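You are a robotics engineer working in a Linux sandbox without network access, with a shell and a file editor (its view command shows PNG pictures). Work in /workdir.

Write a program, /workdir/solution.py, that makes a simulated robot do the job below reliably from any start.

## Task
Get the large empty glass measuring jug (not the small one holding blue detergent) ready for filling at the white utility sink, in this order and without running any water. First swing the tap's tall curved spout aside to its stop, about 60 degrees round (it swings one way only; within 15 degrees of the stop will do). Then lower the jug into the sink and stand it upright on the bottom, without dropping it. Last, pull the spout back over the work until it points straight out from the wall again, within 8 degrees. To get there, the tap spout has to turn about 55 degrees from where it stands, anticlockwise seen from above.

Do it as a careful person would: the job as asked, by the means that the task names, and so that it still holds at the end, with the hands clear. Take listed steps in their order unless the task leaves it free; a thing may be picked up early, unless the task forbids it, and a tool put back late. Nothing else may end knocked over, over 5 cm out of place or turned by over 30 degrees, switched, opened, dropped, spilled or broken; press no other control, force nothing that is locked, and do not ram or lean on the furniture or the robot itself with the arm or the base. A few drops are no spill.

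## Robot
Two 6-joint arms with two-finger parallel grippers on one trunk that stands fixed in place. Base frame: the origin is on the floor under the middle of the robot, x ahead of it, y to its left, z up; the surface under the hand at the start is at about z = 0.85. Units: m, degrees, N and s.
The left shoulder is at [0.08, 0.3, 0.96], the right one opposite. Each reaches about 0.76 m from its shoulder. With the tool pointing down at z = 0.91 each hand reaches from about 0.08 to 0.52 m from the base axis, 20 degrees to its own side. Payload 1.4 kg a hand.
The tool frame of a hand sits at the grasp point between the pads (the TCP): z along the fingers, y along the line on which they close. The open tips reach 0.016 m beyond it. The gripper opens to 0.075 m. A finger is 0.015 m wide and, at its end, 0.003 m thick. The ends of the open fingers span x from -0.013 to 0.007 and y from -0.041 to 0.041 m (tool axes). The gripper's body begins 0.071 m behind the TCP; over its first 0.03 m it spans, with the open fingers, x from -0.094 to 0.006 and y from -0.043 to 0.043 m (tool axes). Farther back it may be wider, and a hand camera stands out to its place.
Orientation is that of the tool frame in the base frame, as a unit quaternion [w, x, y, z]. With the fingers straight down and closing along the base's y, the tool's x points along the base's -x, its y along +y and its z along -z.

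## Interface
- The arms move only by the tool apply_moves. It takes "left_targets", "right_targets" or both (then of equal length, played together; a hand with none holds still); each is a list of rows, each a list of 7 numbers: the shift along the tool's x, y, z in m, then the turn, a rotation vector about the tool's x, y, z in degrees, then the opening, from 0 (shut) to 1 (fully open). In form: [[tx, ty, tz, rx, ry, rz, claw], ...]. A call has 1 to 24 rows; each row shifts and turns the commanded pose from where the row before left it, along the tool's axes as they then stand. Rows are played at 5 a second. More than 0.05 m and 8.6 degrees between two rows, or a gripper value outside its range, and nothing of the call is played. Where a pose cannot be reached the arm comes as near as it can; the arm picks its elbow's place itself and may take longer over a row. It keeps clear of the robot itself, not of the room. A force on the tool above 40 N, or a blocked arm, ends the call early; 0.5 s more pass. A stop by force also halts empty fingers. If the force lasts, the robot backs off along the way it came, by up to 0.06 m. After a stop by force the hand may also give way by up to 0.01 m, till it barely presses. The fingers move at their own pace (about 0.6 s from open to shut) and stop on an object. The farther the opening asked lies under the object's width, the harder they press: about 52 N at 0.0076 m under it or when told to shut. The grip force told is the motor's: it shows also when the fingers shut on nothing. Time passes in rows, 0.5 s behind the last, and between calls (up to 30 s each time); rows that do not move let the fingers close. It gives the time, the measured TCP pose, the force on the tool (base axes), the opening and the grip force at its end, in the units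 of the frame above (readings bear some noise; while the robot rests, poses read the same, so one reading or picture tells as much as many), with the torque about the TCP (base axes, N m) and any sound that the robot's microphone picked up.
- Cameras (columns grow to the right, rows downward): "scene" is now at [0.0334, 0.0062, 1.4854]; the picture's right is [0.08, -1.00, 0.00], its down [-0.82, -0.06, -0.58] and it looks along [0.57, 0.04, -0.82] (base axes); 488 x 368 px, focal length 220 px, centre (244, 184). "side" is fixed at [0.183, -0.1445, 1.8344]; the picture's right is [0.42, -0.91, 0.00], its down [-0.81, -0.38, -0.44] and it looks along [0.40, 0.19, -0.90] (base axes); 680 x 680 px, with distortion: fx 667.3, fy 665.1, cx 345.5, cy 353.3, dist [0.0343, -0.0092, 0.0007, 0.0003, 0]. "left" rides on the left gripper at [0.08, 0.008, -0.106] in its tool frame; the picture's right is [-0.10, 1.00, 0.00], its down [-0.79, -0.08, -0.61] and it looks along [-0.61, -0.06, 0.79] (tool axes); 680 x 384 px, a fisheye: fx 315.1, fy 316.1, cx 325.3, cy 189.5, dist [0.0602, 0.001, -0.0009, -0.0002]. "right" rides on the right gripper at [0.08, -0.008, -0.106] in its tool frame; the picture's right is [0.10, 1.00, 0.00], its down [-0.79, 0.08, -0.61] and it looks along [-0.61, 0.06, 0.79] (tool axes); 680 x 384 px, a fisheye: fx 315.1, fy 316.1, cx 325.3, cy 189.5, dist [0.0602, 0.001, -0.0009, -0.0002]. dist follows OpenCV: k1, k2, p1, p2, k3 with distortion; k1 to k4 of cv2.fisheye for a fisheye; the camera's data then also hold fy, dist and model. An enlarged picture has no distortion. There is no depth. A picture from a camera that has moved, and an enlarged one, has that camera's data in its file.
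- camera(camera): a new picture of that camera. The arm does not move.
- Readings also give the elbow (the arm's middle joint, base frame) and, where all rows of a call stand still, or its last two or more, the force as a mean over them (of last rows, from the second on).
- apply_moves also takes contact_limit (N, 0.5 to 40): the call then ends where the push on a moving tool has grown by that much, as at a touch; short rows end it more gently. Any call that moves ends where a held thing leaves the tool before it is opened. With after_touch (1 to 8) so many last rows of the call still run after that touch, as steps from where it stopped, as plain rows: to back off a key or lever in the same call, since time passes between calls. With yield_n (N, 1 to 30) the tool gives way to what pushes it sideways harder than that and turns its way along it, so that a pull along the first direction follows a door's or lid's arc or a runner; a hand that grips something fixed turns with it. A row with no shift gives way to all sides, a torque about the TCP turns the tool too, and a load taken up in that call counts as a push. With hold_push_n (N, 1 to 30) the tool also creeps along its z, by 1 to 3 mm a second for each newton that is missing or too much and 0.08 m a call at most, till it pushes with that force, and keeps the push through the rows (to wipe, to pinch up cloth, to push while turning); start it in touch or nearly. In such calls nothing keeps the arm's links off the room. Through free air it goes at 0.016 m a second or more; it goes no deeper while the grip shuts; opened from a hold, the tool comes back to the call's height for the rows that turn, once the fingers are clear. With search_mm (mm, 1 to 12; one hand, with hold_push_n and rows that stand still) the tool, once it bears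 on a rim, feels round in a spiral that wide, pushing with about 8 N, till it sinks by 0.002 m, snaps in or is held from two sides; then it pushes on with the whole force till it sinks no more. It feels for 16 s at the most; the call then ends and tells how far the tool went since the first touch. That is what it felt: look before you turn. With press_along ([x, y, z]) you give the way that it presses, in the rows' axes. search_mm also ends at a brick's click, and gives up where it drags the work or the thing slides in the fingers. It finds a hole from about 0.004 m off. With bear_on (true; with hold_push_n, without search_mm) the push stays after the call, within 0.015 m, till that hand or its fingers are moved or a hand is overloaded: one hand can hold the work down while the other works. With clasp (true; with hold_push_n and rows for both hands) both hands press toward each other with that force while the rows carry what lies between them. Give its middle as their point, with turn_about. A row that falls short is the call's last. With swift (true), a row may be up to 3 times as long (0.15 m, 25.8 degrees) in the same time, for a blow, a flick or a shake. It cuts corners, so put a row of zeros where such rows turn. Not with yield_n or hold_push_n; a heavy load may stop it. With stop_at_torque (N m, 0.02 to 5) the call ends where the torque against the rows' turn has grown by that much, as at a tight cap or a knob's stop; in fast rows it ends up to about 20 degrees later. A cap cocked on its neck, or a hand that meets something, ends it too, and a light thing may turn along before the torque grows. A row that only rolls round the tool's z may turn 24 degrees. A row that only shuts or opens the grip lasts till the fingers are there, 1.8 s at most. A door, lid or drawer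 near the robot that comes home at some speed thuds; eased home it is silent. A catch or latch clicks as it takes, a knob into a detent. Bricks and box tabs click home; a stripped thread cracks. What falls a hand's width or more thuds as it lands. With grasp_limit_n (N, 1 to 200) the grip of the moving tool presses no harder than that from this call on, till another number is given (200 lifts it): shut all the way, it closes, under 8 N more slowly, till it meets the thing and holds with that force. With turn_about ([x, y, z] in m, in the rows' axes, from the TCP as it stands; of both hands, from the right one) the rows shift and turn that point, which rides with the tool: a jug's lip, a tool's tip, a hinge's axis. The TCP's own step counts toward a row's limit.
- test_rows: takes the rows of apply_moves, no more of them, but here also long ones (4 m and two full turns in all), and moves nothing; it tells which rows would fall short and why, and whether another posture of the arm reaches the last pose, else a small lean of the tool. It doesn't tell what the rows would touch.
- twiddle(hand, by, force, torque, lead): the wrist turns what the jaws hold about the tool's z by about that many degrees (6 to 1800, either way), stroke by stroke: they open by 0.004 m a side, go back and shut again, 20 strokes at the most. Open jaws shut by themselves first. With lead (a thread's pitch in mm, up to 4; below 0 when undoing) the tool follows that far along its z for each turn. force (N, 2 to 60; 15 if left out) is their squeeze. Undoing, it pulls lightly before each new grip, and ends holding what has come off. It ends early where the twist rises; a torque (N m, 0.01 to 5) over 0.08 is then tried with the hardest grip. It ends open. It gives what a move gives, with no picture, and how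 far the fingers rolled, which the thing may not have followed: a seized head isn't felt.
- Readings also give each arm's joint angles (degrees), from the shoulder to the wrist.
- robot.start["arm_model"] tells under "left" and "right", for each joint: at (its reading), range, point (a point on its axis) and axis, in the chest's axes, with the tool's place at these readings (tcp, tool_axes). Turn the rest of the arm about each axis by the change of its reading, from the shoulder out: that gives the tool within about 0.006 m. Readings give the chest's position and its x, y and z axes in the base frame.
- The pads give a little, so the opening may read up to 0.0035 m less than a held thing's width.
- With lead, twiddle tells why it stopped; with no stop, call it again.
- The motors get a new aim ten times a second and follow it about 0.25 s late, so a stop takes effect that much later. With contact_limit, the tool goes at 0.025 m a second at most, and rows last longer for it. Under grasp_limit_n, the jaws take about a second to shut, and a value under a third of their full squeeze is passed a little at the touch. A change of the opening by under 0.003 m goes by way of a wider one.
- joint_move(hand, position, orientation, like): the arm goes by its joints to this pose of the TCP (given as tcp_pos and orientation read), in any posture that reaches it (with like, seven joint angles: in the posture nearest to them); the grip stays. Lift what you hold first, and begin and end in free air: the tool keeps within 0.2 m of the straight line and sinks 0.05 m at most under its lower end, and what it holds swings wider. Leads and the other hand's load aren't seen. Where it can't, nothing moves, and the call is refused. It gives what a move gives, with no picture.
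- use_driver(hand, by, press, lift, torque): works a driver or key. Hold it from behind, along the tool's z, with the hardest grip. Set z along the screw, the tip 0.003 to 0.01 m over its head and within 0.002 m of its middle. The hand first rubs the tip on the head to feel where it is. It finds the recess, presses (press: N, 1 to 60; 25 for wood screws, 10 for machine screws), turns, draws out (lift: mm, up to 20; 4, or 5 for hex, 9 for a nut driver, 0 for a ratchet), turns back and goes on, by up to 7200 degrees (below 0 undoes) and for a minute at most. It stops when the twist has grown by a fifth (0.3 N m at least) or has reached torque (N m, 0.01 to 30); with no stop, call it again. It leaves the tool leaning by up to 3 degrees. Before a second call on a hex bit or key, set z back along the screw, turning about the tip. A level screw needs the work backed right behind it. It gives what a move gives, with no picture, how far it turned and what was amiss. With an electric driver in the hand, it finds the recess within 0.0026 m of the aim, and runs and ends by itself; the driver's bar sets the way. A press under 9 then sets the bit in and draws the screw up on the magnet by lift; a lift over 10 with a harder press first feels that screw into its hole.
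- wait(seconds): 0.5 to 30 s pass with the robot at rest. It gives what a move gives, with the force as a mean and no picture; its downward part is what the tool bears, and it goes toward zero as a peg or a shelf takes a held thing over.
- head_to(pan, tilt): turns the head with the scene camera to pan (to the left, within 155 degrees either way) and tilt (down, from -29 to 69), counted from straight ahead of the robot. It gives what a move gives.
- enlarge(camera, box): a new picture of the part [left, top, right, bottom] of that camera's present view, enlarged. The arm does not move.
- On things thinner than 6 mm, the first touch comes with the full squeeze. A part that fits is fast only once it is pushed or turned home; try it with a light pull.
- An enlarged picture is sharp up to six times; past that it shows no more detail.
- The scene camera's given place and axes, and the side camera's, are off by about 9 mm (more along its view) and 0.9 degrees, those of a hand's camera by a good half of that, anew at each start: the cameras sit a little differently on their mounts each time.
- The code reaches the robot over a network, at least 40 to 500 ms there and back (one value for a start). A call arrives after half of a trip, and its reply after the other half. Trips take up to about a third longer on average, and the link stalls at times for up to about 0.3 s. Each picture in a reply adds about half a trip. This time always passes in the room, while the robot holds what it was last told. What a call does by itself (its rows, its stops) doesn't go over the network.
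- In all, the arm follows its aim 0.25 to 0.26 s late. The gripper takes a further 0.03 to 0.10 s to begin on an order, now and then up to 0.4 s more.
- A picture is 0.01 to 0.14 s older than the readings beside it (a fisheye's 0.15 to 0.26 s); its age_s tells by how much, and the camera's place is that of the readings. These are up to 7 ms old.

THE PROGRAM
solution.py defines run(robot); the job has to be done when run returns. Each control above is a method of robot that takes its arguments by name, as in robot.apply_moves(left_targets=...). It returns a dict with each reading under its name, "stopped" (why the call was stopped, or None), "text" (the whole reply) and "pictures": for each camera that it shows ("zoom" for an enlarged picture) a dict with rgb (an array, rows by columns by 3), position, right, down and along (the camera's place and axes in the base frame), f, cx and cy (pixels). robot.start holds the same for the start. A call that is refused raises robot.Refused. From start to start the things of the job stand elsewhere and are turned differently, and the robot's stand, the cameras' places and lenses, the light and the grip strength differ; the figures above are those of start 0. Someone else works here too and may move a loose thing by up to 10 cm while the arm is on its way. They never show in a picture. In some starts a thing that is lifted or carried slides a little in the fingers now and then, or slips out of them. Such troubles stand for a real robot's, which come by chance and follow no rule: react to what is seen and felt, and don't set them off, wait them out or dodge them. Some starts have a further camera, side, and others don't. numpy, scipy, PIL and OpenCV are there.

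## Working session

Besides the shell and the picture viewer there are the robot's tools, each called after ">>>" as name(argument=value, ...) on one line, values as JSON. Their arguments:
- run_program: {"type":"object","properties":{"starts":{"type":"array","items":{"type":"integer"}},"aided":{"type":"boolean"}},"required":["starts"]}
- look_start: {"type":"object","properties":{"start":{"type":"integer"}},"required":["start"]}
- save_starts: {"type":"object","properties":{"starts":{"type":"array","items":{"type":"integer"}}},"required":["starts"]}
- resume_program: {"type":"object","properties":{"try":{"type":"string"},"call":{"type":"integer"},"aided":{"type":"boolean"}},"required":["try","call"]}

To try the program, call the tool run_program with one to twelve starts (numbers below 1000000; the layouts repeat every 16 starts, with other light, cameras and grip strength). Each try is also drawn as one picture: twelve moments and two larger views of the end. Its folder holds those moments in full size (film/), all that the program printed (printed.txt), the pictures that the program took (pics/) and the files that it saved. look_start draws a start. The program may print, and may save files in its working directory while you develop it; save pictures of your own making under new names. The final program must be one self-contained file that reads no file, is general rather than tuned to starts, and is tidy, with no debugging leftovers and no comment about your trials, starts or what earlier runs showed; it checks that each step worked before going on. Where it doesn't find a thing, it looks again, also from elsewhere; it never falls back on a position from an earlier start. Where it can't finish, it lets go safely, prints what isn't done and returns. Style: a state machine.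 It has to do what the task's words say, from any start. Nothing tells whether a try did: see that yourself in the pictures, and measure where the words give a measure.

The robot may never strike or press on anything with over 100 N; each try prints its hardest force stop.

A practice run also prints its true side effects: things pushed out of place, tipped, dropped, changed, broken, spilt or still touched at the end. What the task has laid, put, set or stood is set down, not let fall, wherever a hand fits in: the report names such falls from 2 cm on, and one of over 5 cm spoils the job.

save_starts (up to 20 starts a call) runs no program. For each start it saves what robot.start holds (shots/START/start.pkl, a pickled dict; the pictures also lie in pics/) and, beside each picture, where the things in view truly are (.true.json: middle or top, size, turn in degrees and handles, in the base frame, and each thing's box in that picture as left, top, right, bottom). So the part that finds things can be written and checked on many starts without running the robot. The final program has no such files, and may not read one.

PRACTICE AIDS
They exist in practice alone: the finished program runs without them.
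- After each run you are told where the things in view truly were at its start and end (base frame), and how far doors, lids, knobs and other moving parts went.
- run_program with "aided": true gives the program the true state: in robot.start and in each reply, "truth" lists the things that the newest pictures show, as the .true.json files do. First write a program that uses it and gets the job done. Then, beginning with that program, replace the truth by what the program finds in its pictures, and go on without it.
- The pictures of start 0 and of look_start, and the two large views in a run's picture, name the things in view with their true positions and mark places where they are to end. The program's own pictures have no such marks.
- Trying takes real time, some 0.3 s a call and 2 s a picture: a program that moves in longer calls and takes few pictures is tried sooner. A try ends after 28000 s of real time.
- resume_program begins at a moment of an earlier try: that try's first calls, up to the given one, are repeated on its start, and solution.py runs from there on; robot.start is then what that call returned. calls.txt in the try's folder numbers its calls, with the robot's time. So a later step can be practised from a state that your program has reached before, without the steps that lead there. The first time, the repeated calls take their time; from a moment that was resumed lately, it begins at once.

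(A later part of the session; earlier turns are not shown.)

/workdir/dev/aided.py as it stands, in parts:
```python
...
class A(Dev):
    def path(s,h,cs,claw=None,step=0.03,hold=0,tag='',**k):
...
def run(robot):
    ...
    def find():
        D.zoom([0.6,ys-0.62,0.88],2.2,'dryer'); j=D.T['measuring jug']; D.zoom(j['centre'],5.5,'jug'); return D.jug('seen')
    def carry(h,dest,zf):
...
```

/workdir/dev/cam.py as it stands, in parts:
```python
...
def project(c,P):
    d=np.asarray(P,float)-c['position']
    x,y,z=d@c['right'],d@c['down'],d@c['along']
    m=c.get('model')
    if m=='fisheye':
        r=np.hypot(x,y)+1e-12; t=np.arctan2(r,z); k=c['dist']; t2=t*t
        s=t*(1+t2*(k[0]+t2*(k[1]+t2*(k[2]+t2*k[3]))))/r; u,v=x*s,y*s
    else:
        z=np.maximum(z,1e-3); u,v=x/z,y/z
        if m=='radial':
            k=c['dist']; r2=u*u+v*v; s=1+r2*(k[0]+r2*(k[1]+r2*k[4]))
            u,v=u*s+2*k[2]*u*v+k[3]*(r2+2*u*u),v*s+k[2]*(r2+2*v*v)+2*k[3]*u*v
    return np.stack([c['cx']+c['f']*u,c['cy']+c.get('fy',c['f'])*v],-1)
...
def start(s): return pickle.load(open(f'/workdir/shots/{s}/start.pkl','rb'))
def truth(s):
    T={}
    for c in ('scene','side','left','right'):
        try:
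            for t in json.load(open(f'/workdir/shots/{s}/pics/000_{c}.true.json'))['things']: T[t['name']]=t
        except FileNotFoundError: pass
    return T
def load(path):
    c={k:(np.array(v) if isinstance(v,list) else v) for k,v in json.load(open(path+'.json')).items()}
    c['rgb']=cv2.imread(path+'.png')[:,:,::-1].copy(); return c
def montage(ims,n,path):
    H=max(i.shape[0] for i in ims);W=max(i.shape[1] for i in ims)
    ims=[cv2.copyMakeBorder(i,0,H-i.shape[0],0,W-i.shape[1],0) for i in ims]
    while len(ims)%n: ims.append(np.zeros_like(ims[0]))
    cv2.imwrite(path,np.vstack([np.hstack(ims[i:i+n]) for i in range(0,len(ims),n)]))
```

```bash
cd /workdir; cat >> dev/cam.py <<'EOF'
import glob
def logs(pat='runs/00[45]_*'):
    out=[]
    for d in sorted(glob.glob('/workdir/'+pat)):
        try: L=pickle.load(open(d+'/log.pkl','rb'))
        except FileNotFoundError: continue
        out.append((d.split('/')[-1],[(t,list(r['pictures'].values())[0],r) for t,r in L]))
    return out
EOF
python3 -c "
import sys; sys.path.insert(0,'dev')
from cam import *
ims=[]
for n,L in logs()[1:6]:
    g=lambda tag,i=0:[p['rgb'][:,:,::-1] for t,p,r in L if t==tag][i]
    ims+=[g('sink'),g('spout',1),g('dryer'),g('jug')]
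montage(ims,4,'m.png')
ims=[]
for n,L in [logs()[i] for i in (0,2,5,6)]:
    g=lambda tag,i=0:cv2.resize([p['rgb'][::-1,::-1,::-1] for t,p,r in L if t==tag][i],None,fx=.72,fy=.72,interpolation=cv2.INTER_AREA)
    ims+=[g('far',0),g('far',-1),g('near',-1),g('held',-1)]
montage(ims,4,'m2.png')"
```

```text
(no output)
```

View /workdir/m.png

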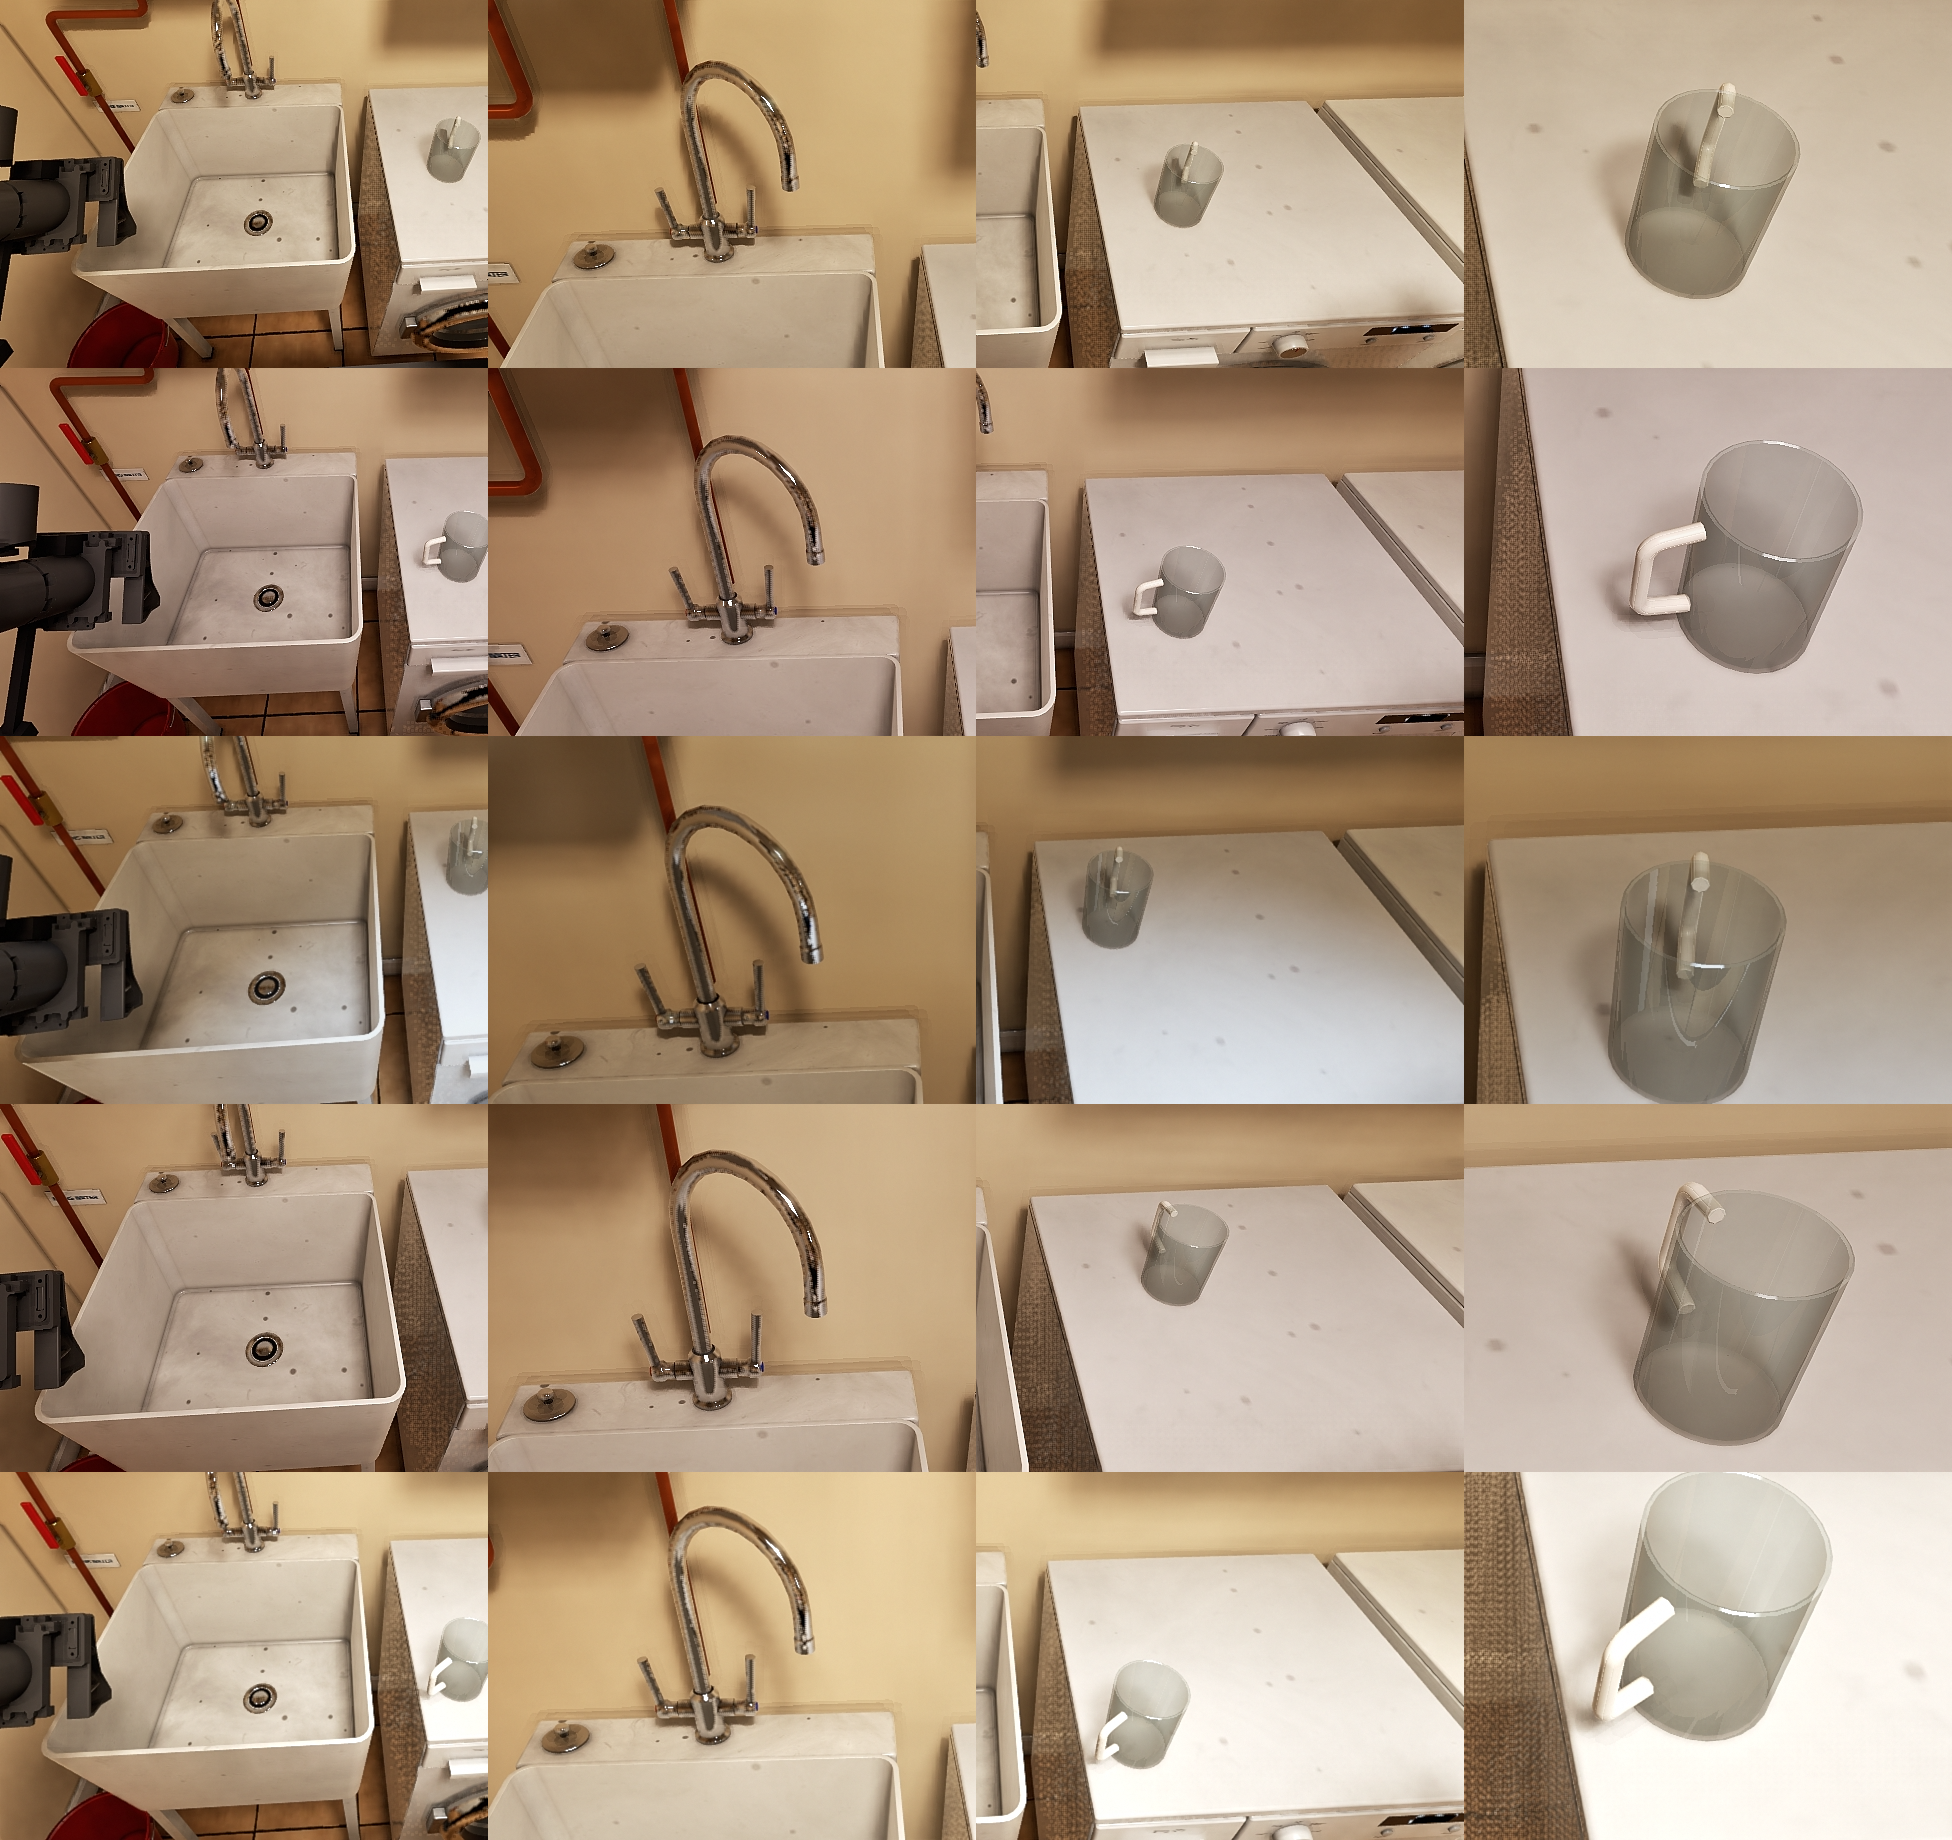

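View /workdir/m2.png

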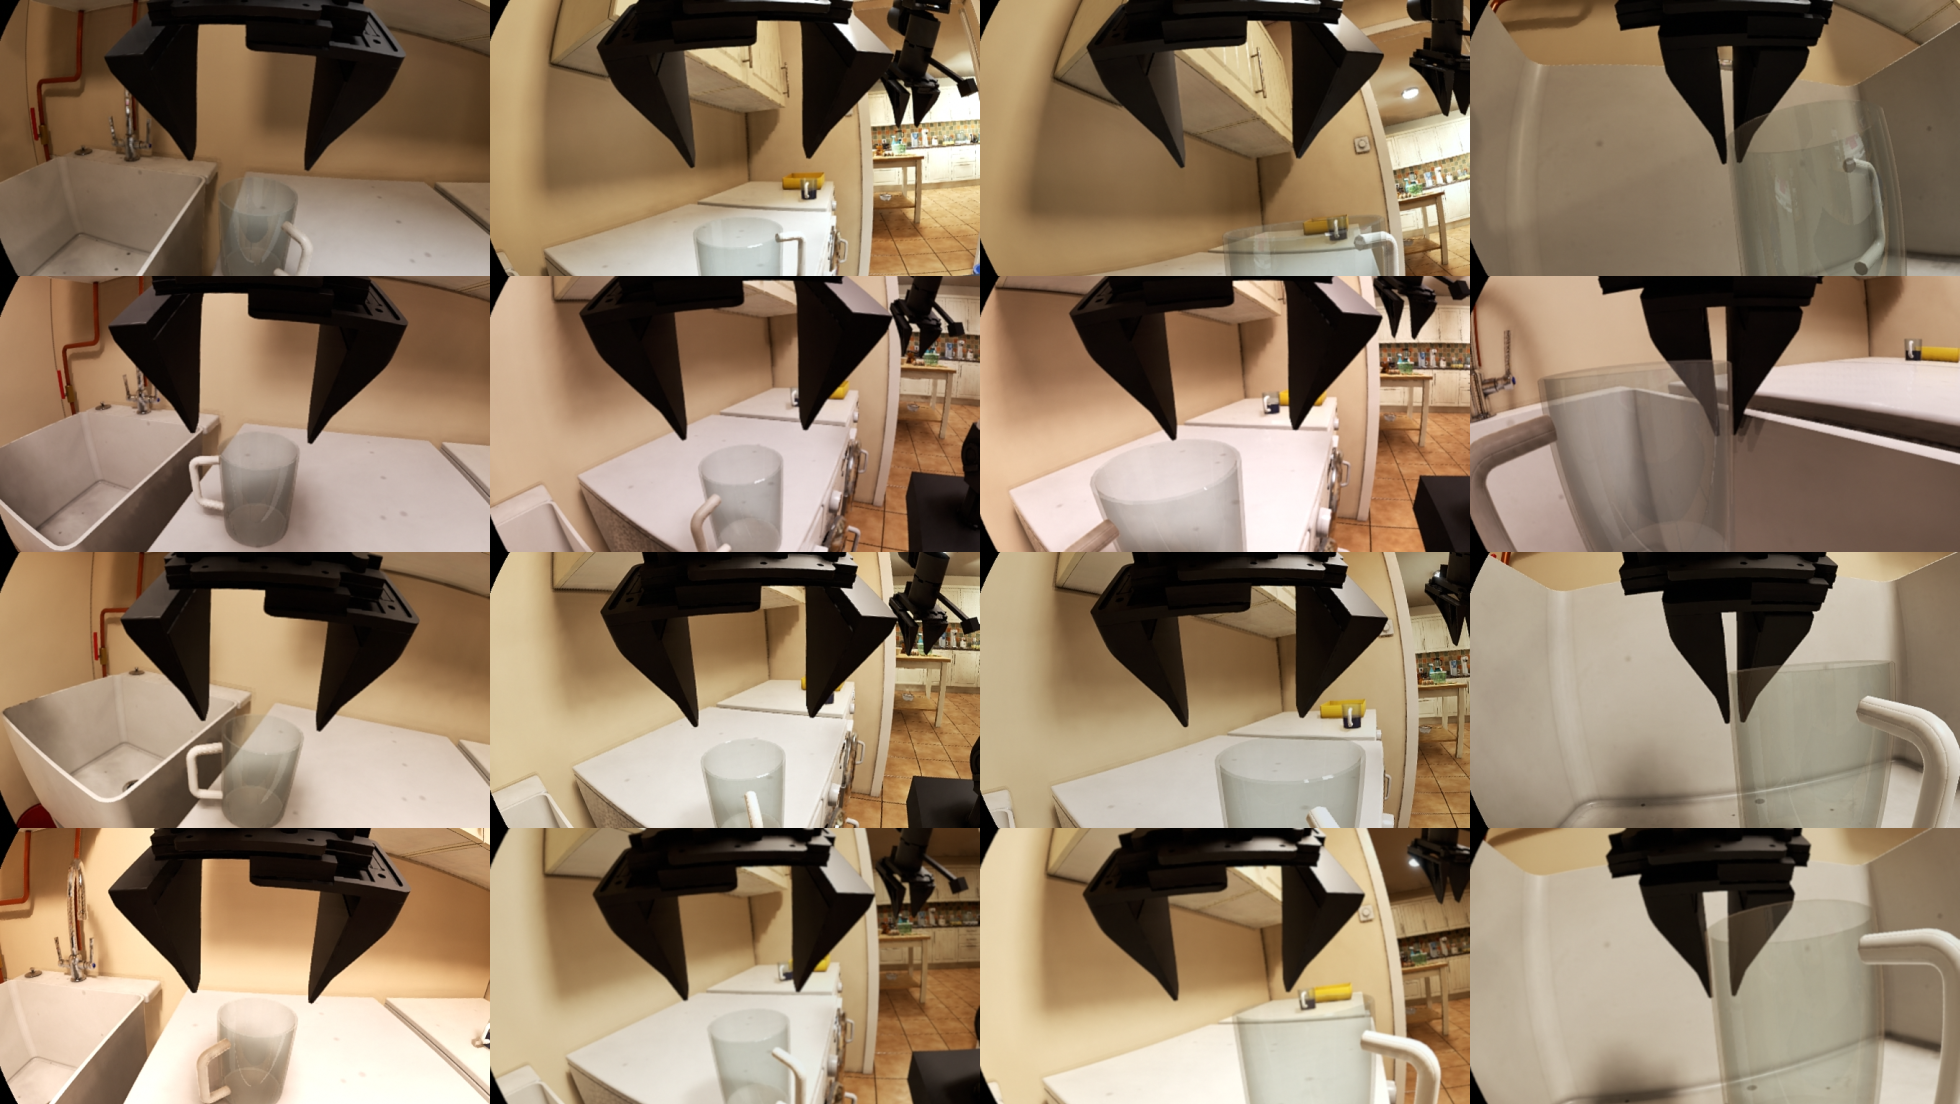

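```bash
cd /workdir; cat > dev/vis.py <<'EOF'
import cv2
import numpy as np
from scipy.spatial.transform import Rotation

UP = np.array([0.0, 0.0, 1.0])


def unit(v):
    return v / (np.linalg.norm(v, axis=-1, keepdims=True) + 1e-12)


def heading(degrees):
    """Level unit vector(s) at this angle from the base's x."""
    a = np.radians(degrees)
    return np.stack([np.cos(a), np.sin(a), np.zeros_like(a)], -1)


def turned(rotation_vector):
    return Rotation.from_rotvec(np.asarray(rotation_vector, float), degrees=True).as_matrix()


class View:
    """A picture with its camera and its edges."""

    BINS = 16

    def __init__(self, picture):
        self.rgb = np.asarray(picture["rgb"])
        self.size = np.array(self.rgb.shape[1::-1])
        self.told_eye = np.array(picture["position"], float)
        self.told_axes = np.array([picture[k] for k in ("right", "down", "along")], float)
        self.focal = np.array([picture["f"], picture.get("fy", picture["f"])], float)
        self.centre = np.array([picture["cx"], picture["cy"]], float) - 0.5
        self.fisheye = picture["dist"] if picture.get("model") == "fisheye" else None
        self.mounted(np.zeros(6))
        self.log = cv2.GaussianBlur(np.log(self.rgb.astype(np.float32) + 25), (0, 0), 1.0)
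        self.slopes = [cv2.Sobel(self.log, -1, dx, 1 - dx, scale=1 / 8) for dx in (1, 0)]
        steepness = np.sqrt((self.slopes[0] ** 2 + self.slopes[1] ** 2).mean(-1))
        self.grain = 0.003 + 1.5 * float(np.percentile(steepness, 35))

    def mounted(self, error):
        """Correct the camera's place by a shift and a turn in its own axes."""
        self.eye = self.told_eye + error[:3] @ self.told_axes
        self.axes = turned(error[3:]) @ self.told_axes
        return self

    def project(self, points):
        local = (points - self.eye) @ self.axes.T
        flat, depth = local[..., :2], local[..., 2:]
        if self.fisheye is None:
            return self.centre + self.focal * flat / np.maximum(depth, 1e-3)
        angle = np.arctan2(np.linalg.norm(flat, axis=-1, keepdims=True), depth)
        bent = angle * (1 + sum(k * angle ** (2 * i + 2) for i, k in enumerate(self.fisheye)))
        return self.centre + self.focal * unit(flat) * bent

    def trace(self, outline):
        """Pixels and normals of an outline; the normals point to the side that should be brighter."""
        points, tangents = outline
        pixels = self.project(points)
        along = unit(self.project(points + 1e-3 * tangents) - pixels)
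        return pixels, along[..., ::-1] * [-1, 1]

    def shows(self, pixels, margin=2):
        return np.all((pixels >= margin) & (pixels < self.size - margin - 1), -1)

    @staticmethod
    def sample(image, pixels):
        grid = pixels.astype(np.float32)
        return cv2.remap(image, grid[..., 0], grid[..., 1], cv2.INTER_LINEAR, borderMode=cv2.BORDER_REPLICATE)

    def edge_strength(self, sx, sy, nx, ny, reverse):
        """0 to 1 for an edge across this normal; `reverse` is the worth of one that darkens along it."""
        across, along = sx * nx + sy * ny, sx * ny - sy * nx
        clean = np.maximum(np.sqrt((across ** 2).mean(-1)) - 1.5 * np.sqrt((along ** 2).mean(-1)), 0)
        return clean * np.where(across.sum(-1) > 0, 1.0, reverse), clean

    def survey(self, outline, slack, reverse):
        """Score many placings of an outline at once, allowing `slack` pixels."""
        disc = cv2.getStructuringElement(cv2.MORPH_ELLIPSE, (2 * slack + 1,) * 2)
        maps = []
        for nx, ny, _ in heading(np.arange(self.BINS) * 360 / self.BINS).astype(np.float32):
            signed, clean = self.edge_strength(*self.slopes, nx, ny, reverse)
            worth = (signed * clean / (clean ** 2 + self.grain ** 2)).astype(np.float32)
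            maps.append(cv2.GaussianBlur(cv2.dilate(worth, disc), (0, 0), 0.5 * slack))
        pixels, normals = self.trace(outline)
        seen = self.shows(pixels)
        bins = np.rint(np.arctan2(normals[..., 1], normals[..., 0]) * self.BINS / (2 * np.pi)).astype(int)
        at = np.clip(np.rint(pixels), 0, self.size - 1).astype(int)
        worth = np.array(maps)[bins % self.BINS, at[..., 1], at[..., 0]]
        return np.where(seen, worth, 0.25).mean(-1)

    def nearest_edges(self, pixels, normals, reach, reverse):
        """For each point: the offset along its normal to the likeliest edge, and that edge's worth."""
        offsets = np.arange(-reach - 0.5, reach + 0.6, 0.5)
        line = pixels[:, None] + offsets[:, None] * normals[:, None]
        side = normals[:, None, ::-1] * [-1, 1]
        sx, sy = (np.mean([self.sample(s, line + k * side) for k in (-1.5, 0, 1.5)], 0) for s in self.slopes)
        signed, clean = self.edge_strength(sx, sy, normals[:, :1, None], normals[:, 1:, None], reverse)
        before, here, after = clean[:, :-2], clean[:, 1:-1], clean[:, 2:]
        worth = signed[:, 1:-1] * here / (here ** 2 + self.grain ** 2) * ((here >= before) & (here > after))
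        best = np.argmax(worth * here ** 0.2 * np.exp(-0.7 * (offsets[1:-1] / reach) ** 2), 1)
        pick = np.arange(len(pixels)), best
        fine = 0.25 * (before - after)[pick] / np.minimum((before - 2 * here + after)[pick], -1e-9)
        return offsets[1:-1][best] + np.clip(fine, -0.25, 0.25), worth[pick] * self.shows(pixels)


def fit(sketch, guess, spread, reaches, reverse, prior=None):
    """Pull a model onto the pictures' edges.

    sketch(x) lists (view, pixels, normals). Returns x and, for each entry of the list, the share of its
    visible points that lie on an edge.
    """
    x, spread = np.array(guess, float), np.array(spread, float)
    prior = x.copy() if prior is None else np.array(prior, float)
    for reach in reaches:
        traced = sketch(x)
        offset, worth = np.concatenate([v.nearest_edges(p, n, reach, reverse) for v, p, n in traced], 1)
        pixels, normals = (np.concatenate([entry[i] for entry in traced]) for i in (1, 2))
        slope = np.stack([((np.concatenate([p for _, p, _ in sketch(x + 0.01 * step)]) - pixels) * normals).sum(1)
                          for step in np.diag(spread)], 1) / 0.01
        move, scale = np.zeros(len(x)), float(reach)
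        for _ in range(5):
            weight = 0.25 * worth / (1 + ((offset - slope @ move) / scale) ** 2) ** 2
            move = np.linalg.solve(slope.T * weight @ slope + np.eye(len(x)),
                                   slope.T @ (weight * offset) + (prior - x) / spread)
            scale = max(0.6 * scale, 0.3 * reach, 1.2)
        x += move * spread
    shares = []
    for view, pixels, normals in sketch(x):
        seen = view.shows(pixels)
        shares.append(view.nearest_edges(pixels, normals, 1.5, reverse)[1].sum() / max(seen.sum(), 0.4 * len(seen)))
    return x, shares


def curve(corners, step):
    """Evenly spaced points and tangents along a polyline. Seen from above, the brighter side is on the right."""
    corners = np.asarray(corners, float)
    run = np.r_[0, np.cumsum(np.linalg.norm(np.diff(corners, axis=0), axis=1))]
    count = step if isinstance(step, int) else int(run[-1] / step)
    at = (np.arange(count) + 0.5) * run[-1] / count
    ahead, behind = (np.stack([np.interp(at + d, run, c) for c in corners.T], -1) for d in (5e-4, -5e-4))
    return (ahead + behind) / 2, unit(ahead - behind)


def joined(*outlines):
    return tuple(np.concatenate(part, -2) for part in zip(*outlines))


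def tube(spine, radius, eye):
    """Both silhouettes of a tube, brighter outside."""
    points, tangents = spine
    side = radius * unit(np.cross(tangents, eye - points))
    return joined((points + side, tangents), (points - side, -tangents))
EOF
cat > dev/calib.py <<'EOF'
import sys; sys.path.insert(0,'/workdir/dev')
from vis import *
import cam
np.set_printoptions(precision=4,suppress=True,linewidth=150)
def undist(p):
    if p.get('model')=='radial':
        K=np.array([[p['f'],0,p['cx']-.5],[0,p['fy'],p['cy']-.5],[0,0,1]]); p=dict(p,rgb=cv2.undistort(p['rgb'],K,p['dist']),model=None)
    return p
def rrect(x0,x1,hy,r,z):
    pts=[]
    for (cx,cy),a in zip([(x1-r,hy-r),(x0+r,hy-r),(x0+r,-hy+r),(x1-r,-hy+r)],(0,90,180,270)):
        pts+=list(np.array([cx,cy,z])+r*heading(np.linspace(a,a+90,6)))
    return np.array(pts+pts[:1])
G=dict(x0=.329,x1=.818,hy=.28,r=.03,w=.007,xb=.935,hl=.279,dx=.606,dr=.045,dy=-.372,db=.9,df=.33,zc=1.14,ze=1.07,tr=.011,R=.095,px=.873,zb=0.96)
K=list(G)
def model(g,ys,eye,phi):
    o=np.array([0,ys,0])
    inner=curve(rrect(g['x0']+g['w'],g['x1']-g['w'],g['hy']-g['w'],g['r']-g['w'],.86)+o,70)
    rr=rrect(g['x0'],g['x1'],g['hy'],g['r'],.86)+o
    outer=curve(rr[5:19][::-1],60)
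    ledge=curve(np.array([[.83,g['hl'],.86],[g['xb'],g['hl'],.86],[g['xb'],-g['hl'],.86],[.83,-g['hl'],.86]])+o,30)
    drain=curve(np.array([g['dx'],ys,.552])+g['dr']*heading(np.linspace(0,360,40)),24)
    dryer=curve(np.array([[g['df'],-.8,.85],[g['df'],g['dy'],.85],[g['db'],g['dy'],.85],[g['db'],-.8,.85]])+o,60)
    u=heading(180+phi); p=np.array([g['px'],ys,0]); a=np.radians(np.linspace(0,180,25))[:,None]
    sp=np.vstack([p+UP*g['zb'],p+u*g['R']*(1-np.cos(a))+UP*(g['zc']+g['R']*np.sin(a)),p+2*g['R']*u+UP*g['ze']])
    return [inner,outer,ledge,drain,dryer,tube(curve(sp,40),g['tr'],eye)]
D=[]
for n,L in cam.logs():
    ys=L[0][2]['T']['tap spout']['pivot'][1]
    D.append((n,ys,[(View(p),r['T']['tap spout']['now'],t) for t,p,r in L if t in('sink','spout')]+[(View(p),r['T']['tap spout']['now'],t) for t,p,r in L if t=='dryer'][:1]))
for s in range(16): D.append((f'side{s}',cam.truth(s)['tap spout']['pivot'][1],[(View(undist(cam.start(s)['pictures']['side'])),0,'side')]))
def sk(g,d,e):
    out=[]
    for v,phi,t in d[2]:
        v.mounted(e); out.append((v,*v.trace(joined(*model(g,d[1],v.eye,phi)))))
    return out
SP=[.006]*3+[.6]*3
E=[]
for d in D:
    v,phi,t=d[2][0]; v.mounted(np.zeros(6)); P,T=joined(*model(G,d[1],v.eye,phi)[:5])
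    off=np.array([[a,b,0] for a in np.arange(-.04,.041,.004) for b in np.arange(-.04,.041,.004)])
    sc=v.survey((P+off[:,None],T),2,0.2); o=off[sc.argmax()]
    e0=np.r_[-v.told_axes@o,0,0,0]
    e,sh=fit(lambda e:sk(G,d,e),e0,SP,(6,4,3,2),0.4,np.zeros(6)); E.append(e)
for it in range(5):
    A=np.zeros((len(K),)*2); b=np.zeros(len(K))
    for i,d in enumerate(D):
        E[i],sh=fit(lambda e:sk(G,d,e),E[i],SP,(3,2),0.4,np.zeros(6))
        tr=sk(G,d,E[i]); off,w=np.concatenate([v.nearest_edges(p,n,5 if it<3 else 2.5,0.4) for v,p,n in tr],1); px=np.concatenate([t[1] for t in tr]); nn=np.concatenate([t[2] for t in tr])
        f=lambda g,e:((np.concatenate([t[1] for t in sk(g,d,e)])-px)*nn).sum(1)
        Jg=np.stack([f(dict(G,**{k:G[k]+1e-4}),E[i])/1e-4 for k in K],1); Je=np.stack([f(G,E[i]+.01*s)/.01 for s in np.diag(SP)],1)
        w=w/(1+(off/(3 if it<3 else 1.2))**2)**2*.25; H=np.linalg.inv(Je.T*w@Je+np.eye(6)); B=Jg.T*w@Je
        A+=Jg.T*w@Jg-B@H@B.T; b+=Jg.T@(w*off)-B@H@(Je.T@(w*off)-E[i]/SP)
    dg=np.linalg.solve(A+np.eye(len(K))*np.array([1e9 if k in('px','zb','ze') else 1e5 for k in K]),b)
    G={k:G[k]+x for k,x in zip(K,dg)}
print({k:round(float(v),4) for k,v in G.items()}); E=np.array(E); print(E[:7]); print(E.mean(0),E.std(0))
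import pickle; pickle.dump({d[0]:e for d,e in zip(D,E)},open('/workdir/dev/E.pkl','wb'))
ims=[]
for d,e in list(zip(D,E))[1:3]:
    for v,p,n in [sk(G,d,e)[i] for i in (0,2)]:
        im=cv2.resize(v.rgb[:,:,::-1],None,fx=2,fy=2,interpolation=cv2.INTER_CUBIC)
        for q,m in zip(p,n): cv2.circle(im,tuple(int(x) for x in np.clip(q*2+1,-99,9999)),1,(255,0,0),-1)
        ims.append(im)
cam.montage(ims,2,'/workdir/m.png')
EOF
time python3 dev/calib.py
```

```text
{'x0': 0.3261, 'x1': 0.8154, 'hy': 0.28, 'r': 0.0357, 'w': 0.0085, 'xb': 0.922, 'hl': 0.2771, 'dx': 0.6011, 'dr': 0.0453, 'dy': -0.3698, 'db': 0.8981, 'df': 0.3291, 'zc': 1.1361, 'ze': 1.07, 'tr': 0.0113, 'R': 0.0946, 'px': 0.873, 'zb': 0.96}
[[-0.0034 -0.0048  0.0035 -0.8033 -0.002   0.8616]
 [ 0.0018  0.0002  0.011   0.5733 -0.1603  0.4608]
 [-0.0064 -0.0049  0.0043 -0.202   0.5345  0.6068]
 [-0.0011 -0.0055  0.0009 -0.9551 -0.7733 -0.5889]
 [-0.0008 -0.0069  0.0053 -0.2564  0.2261 -0.3852]
 [ 0.0064  0.0068 -0.0044  0.5624 -0.3408  0.2808]
 [ 0.0018 -0.0049 -0.0039 -0.6761 -0.1476 -0.3966]]
[-0.0003 -0.0012 -0.0001 -0.2085 -0.0757  0.0236] [0.0032 0.0031 0.0059 0.407  0.3158 0.3939]
real	0m17.124s
user	0m16.145s
sys	0m1.041s
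```

View /workdir/m.png

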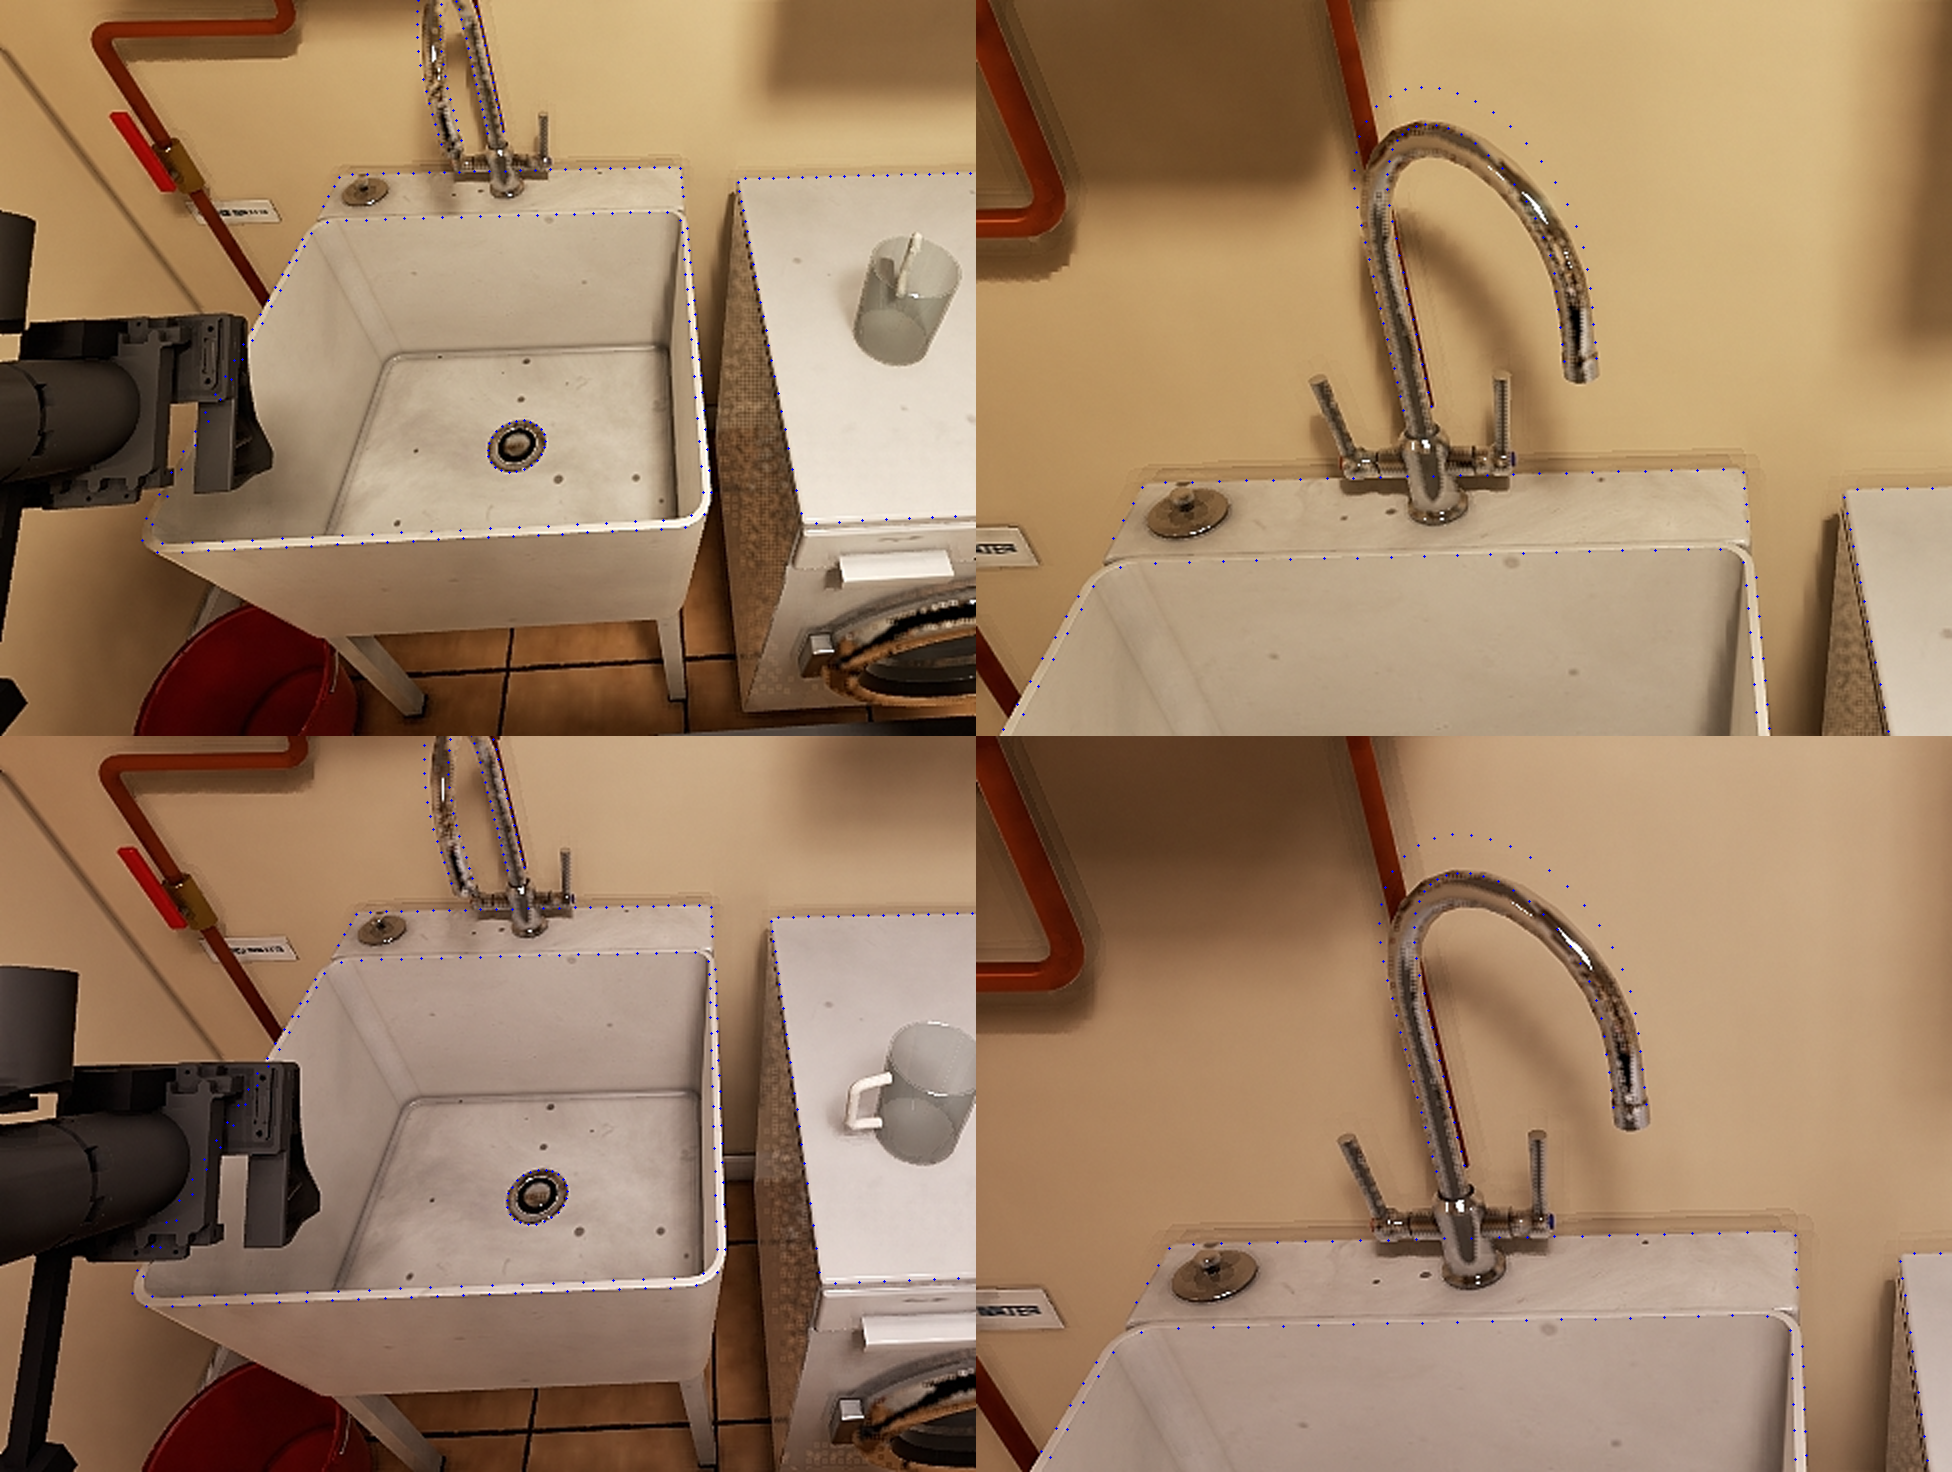

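```bash
cd /workdir; sed -i "s/zc=1.14,ze=1.07/zc=1.112,ze=1.05/; s/x0=.329,x1=.818,hy=.28,r=.03,w=.007,xb=.935,hl=.279,dx=.606/x0=.326,x1=.8155,hy=.28,r=.036,w=.0085,xb=.922,hl=.277,dx=.601/" dev/calib.py; python3 dev/calib.py | cut -c1-400 | sed -n '1p;$p'
cat > dev/c2.py <<'EOF'
import sys,pickle; sys.path.insert(0,'/workdir/dev')
from vis import *
import cam
E=pickle.load(open('/workdir/dev/E.pkl','rb'))
ims=[]
def plane(v,o,u,r0,r1,z0,z1,res):
    R,Z=np.meshgrid(np.arange(r0,r1,res),np.arange(z1,z0,-res)); im=View.sample(v.rgb[:,:,::-1].copy(),v.project(o+R[...,None]*u+Z[...,None]*UP))
    for r in np.arange(np.ceil(r0*50)/50,r1,.02): c=int(round((r-r0)/res)); im[::5,c:c+1]=(255,0,0); cv2.putText(im,'%.2f'%r,(c-12,10),0,.33,(255,0,0))
    for z in np.arange(np.ceil(z0*50)/50,z1,.02): c=int(round((z1-z)/res)); im[c:c+1,::5]=(255,0,0); cv2.putText(im,'%.2f'%z,(0,c),0,.33,(255,0,0))
    return im
LL=cam.logs()
for i in (2,5):
    n,L=LL[i]; t,p,r=[x for x in L if x[0]=='jug'][0]; v=View(p).mounted(E[n]); j=r['T']['measuring jug']; u=heading(j['yaw']); o=np.array(j['centre'])-0.022*u; o[2]=.85
    ims.append(plane(v,o,u,-.07,.11,-.02,.16,.0004))
for i in (2,5):
    n,L=LL[i]; t,p,r=[x for x in L if x[0]=='spout'][1]; v=View(p).mounted(E[n]); j=r['T']['tap spout']; u=heading(180+j['now']); o=np.array(j['pivot']); o[2]=0
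    ims.append(plane(v,o,u,-.04,.23,.98,1.25,.0006))
cam.montage(ims,4,'/workdir/m.png')
EOF
python3 dev/c2.py
```

```text
{'x0': 0.3265, 'x1': 0.8159, 'hy': 0.28, 'r': 0.0357, 'w': 0.0084, 'xb': 0.9225, 'hl': 0.2772, 'dx': 0.6016, 'dr': 0.0453, 'dy': -0.3699, 'db': 0.8984, 'df': 0.3295, 'zc': 1.1137, 'ze': 1.05, 'tr': 0.0112, 'R': 0.095, 'px': 0.873, 'zb': 0.96}
[ 0.0004 -0.0016 -0.0002 -0.1885 -0.0391  0.0146] [0.0032 0.003  0.0063 0.4116 0.3174 0.3829]
```

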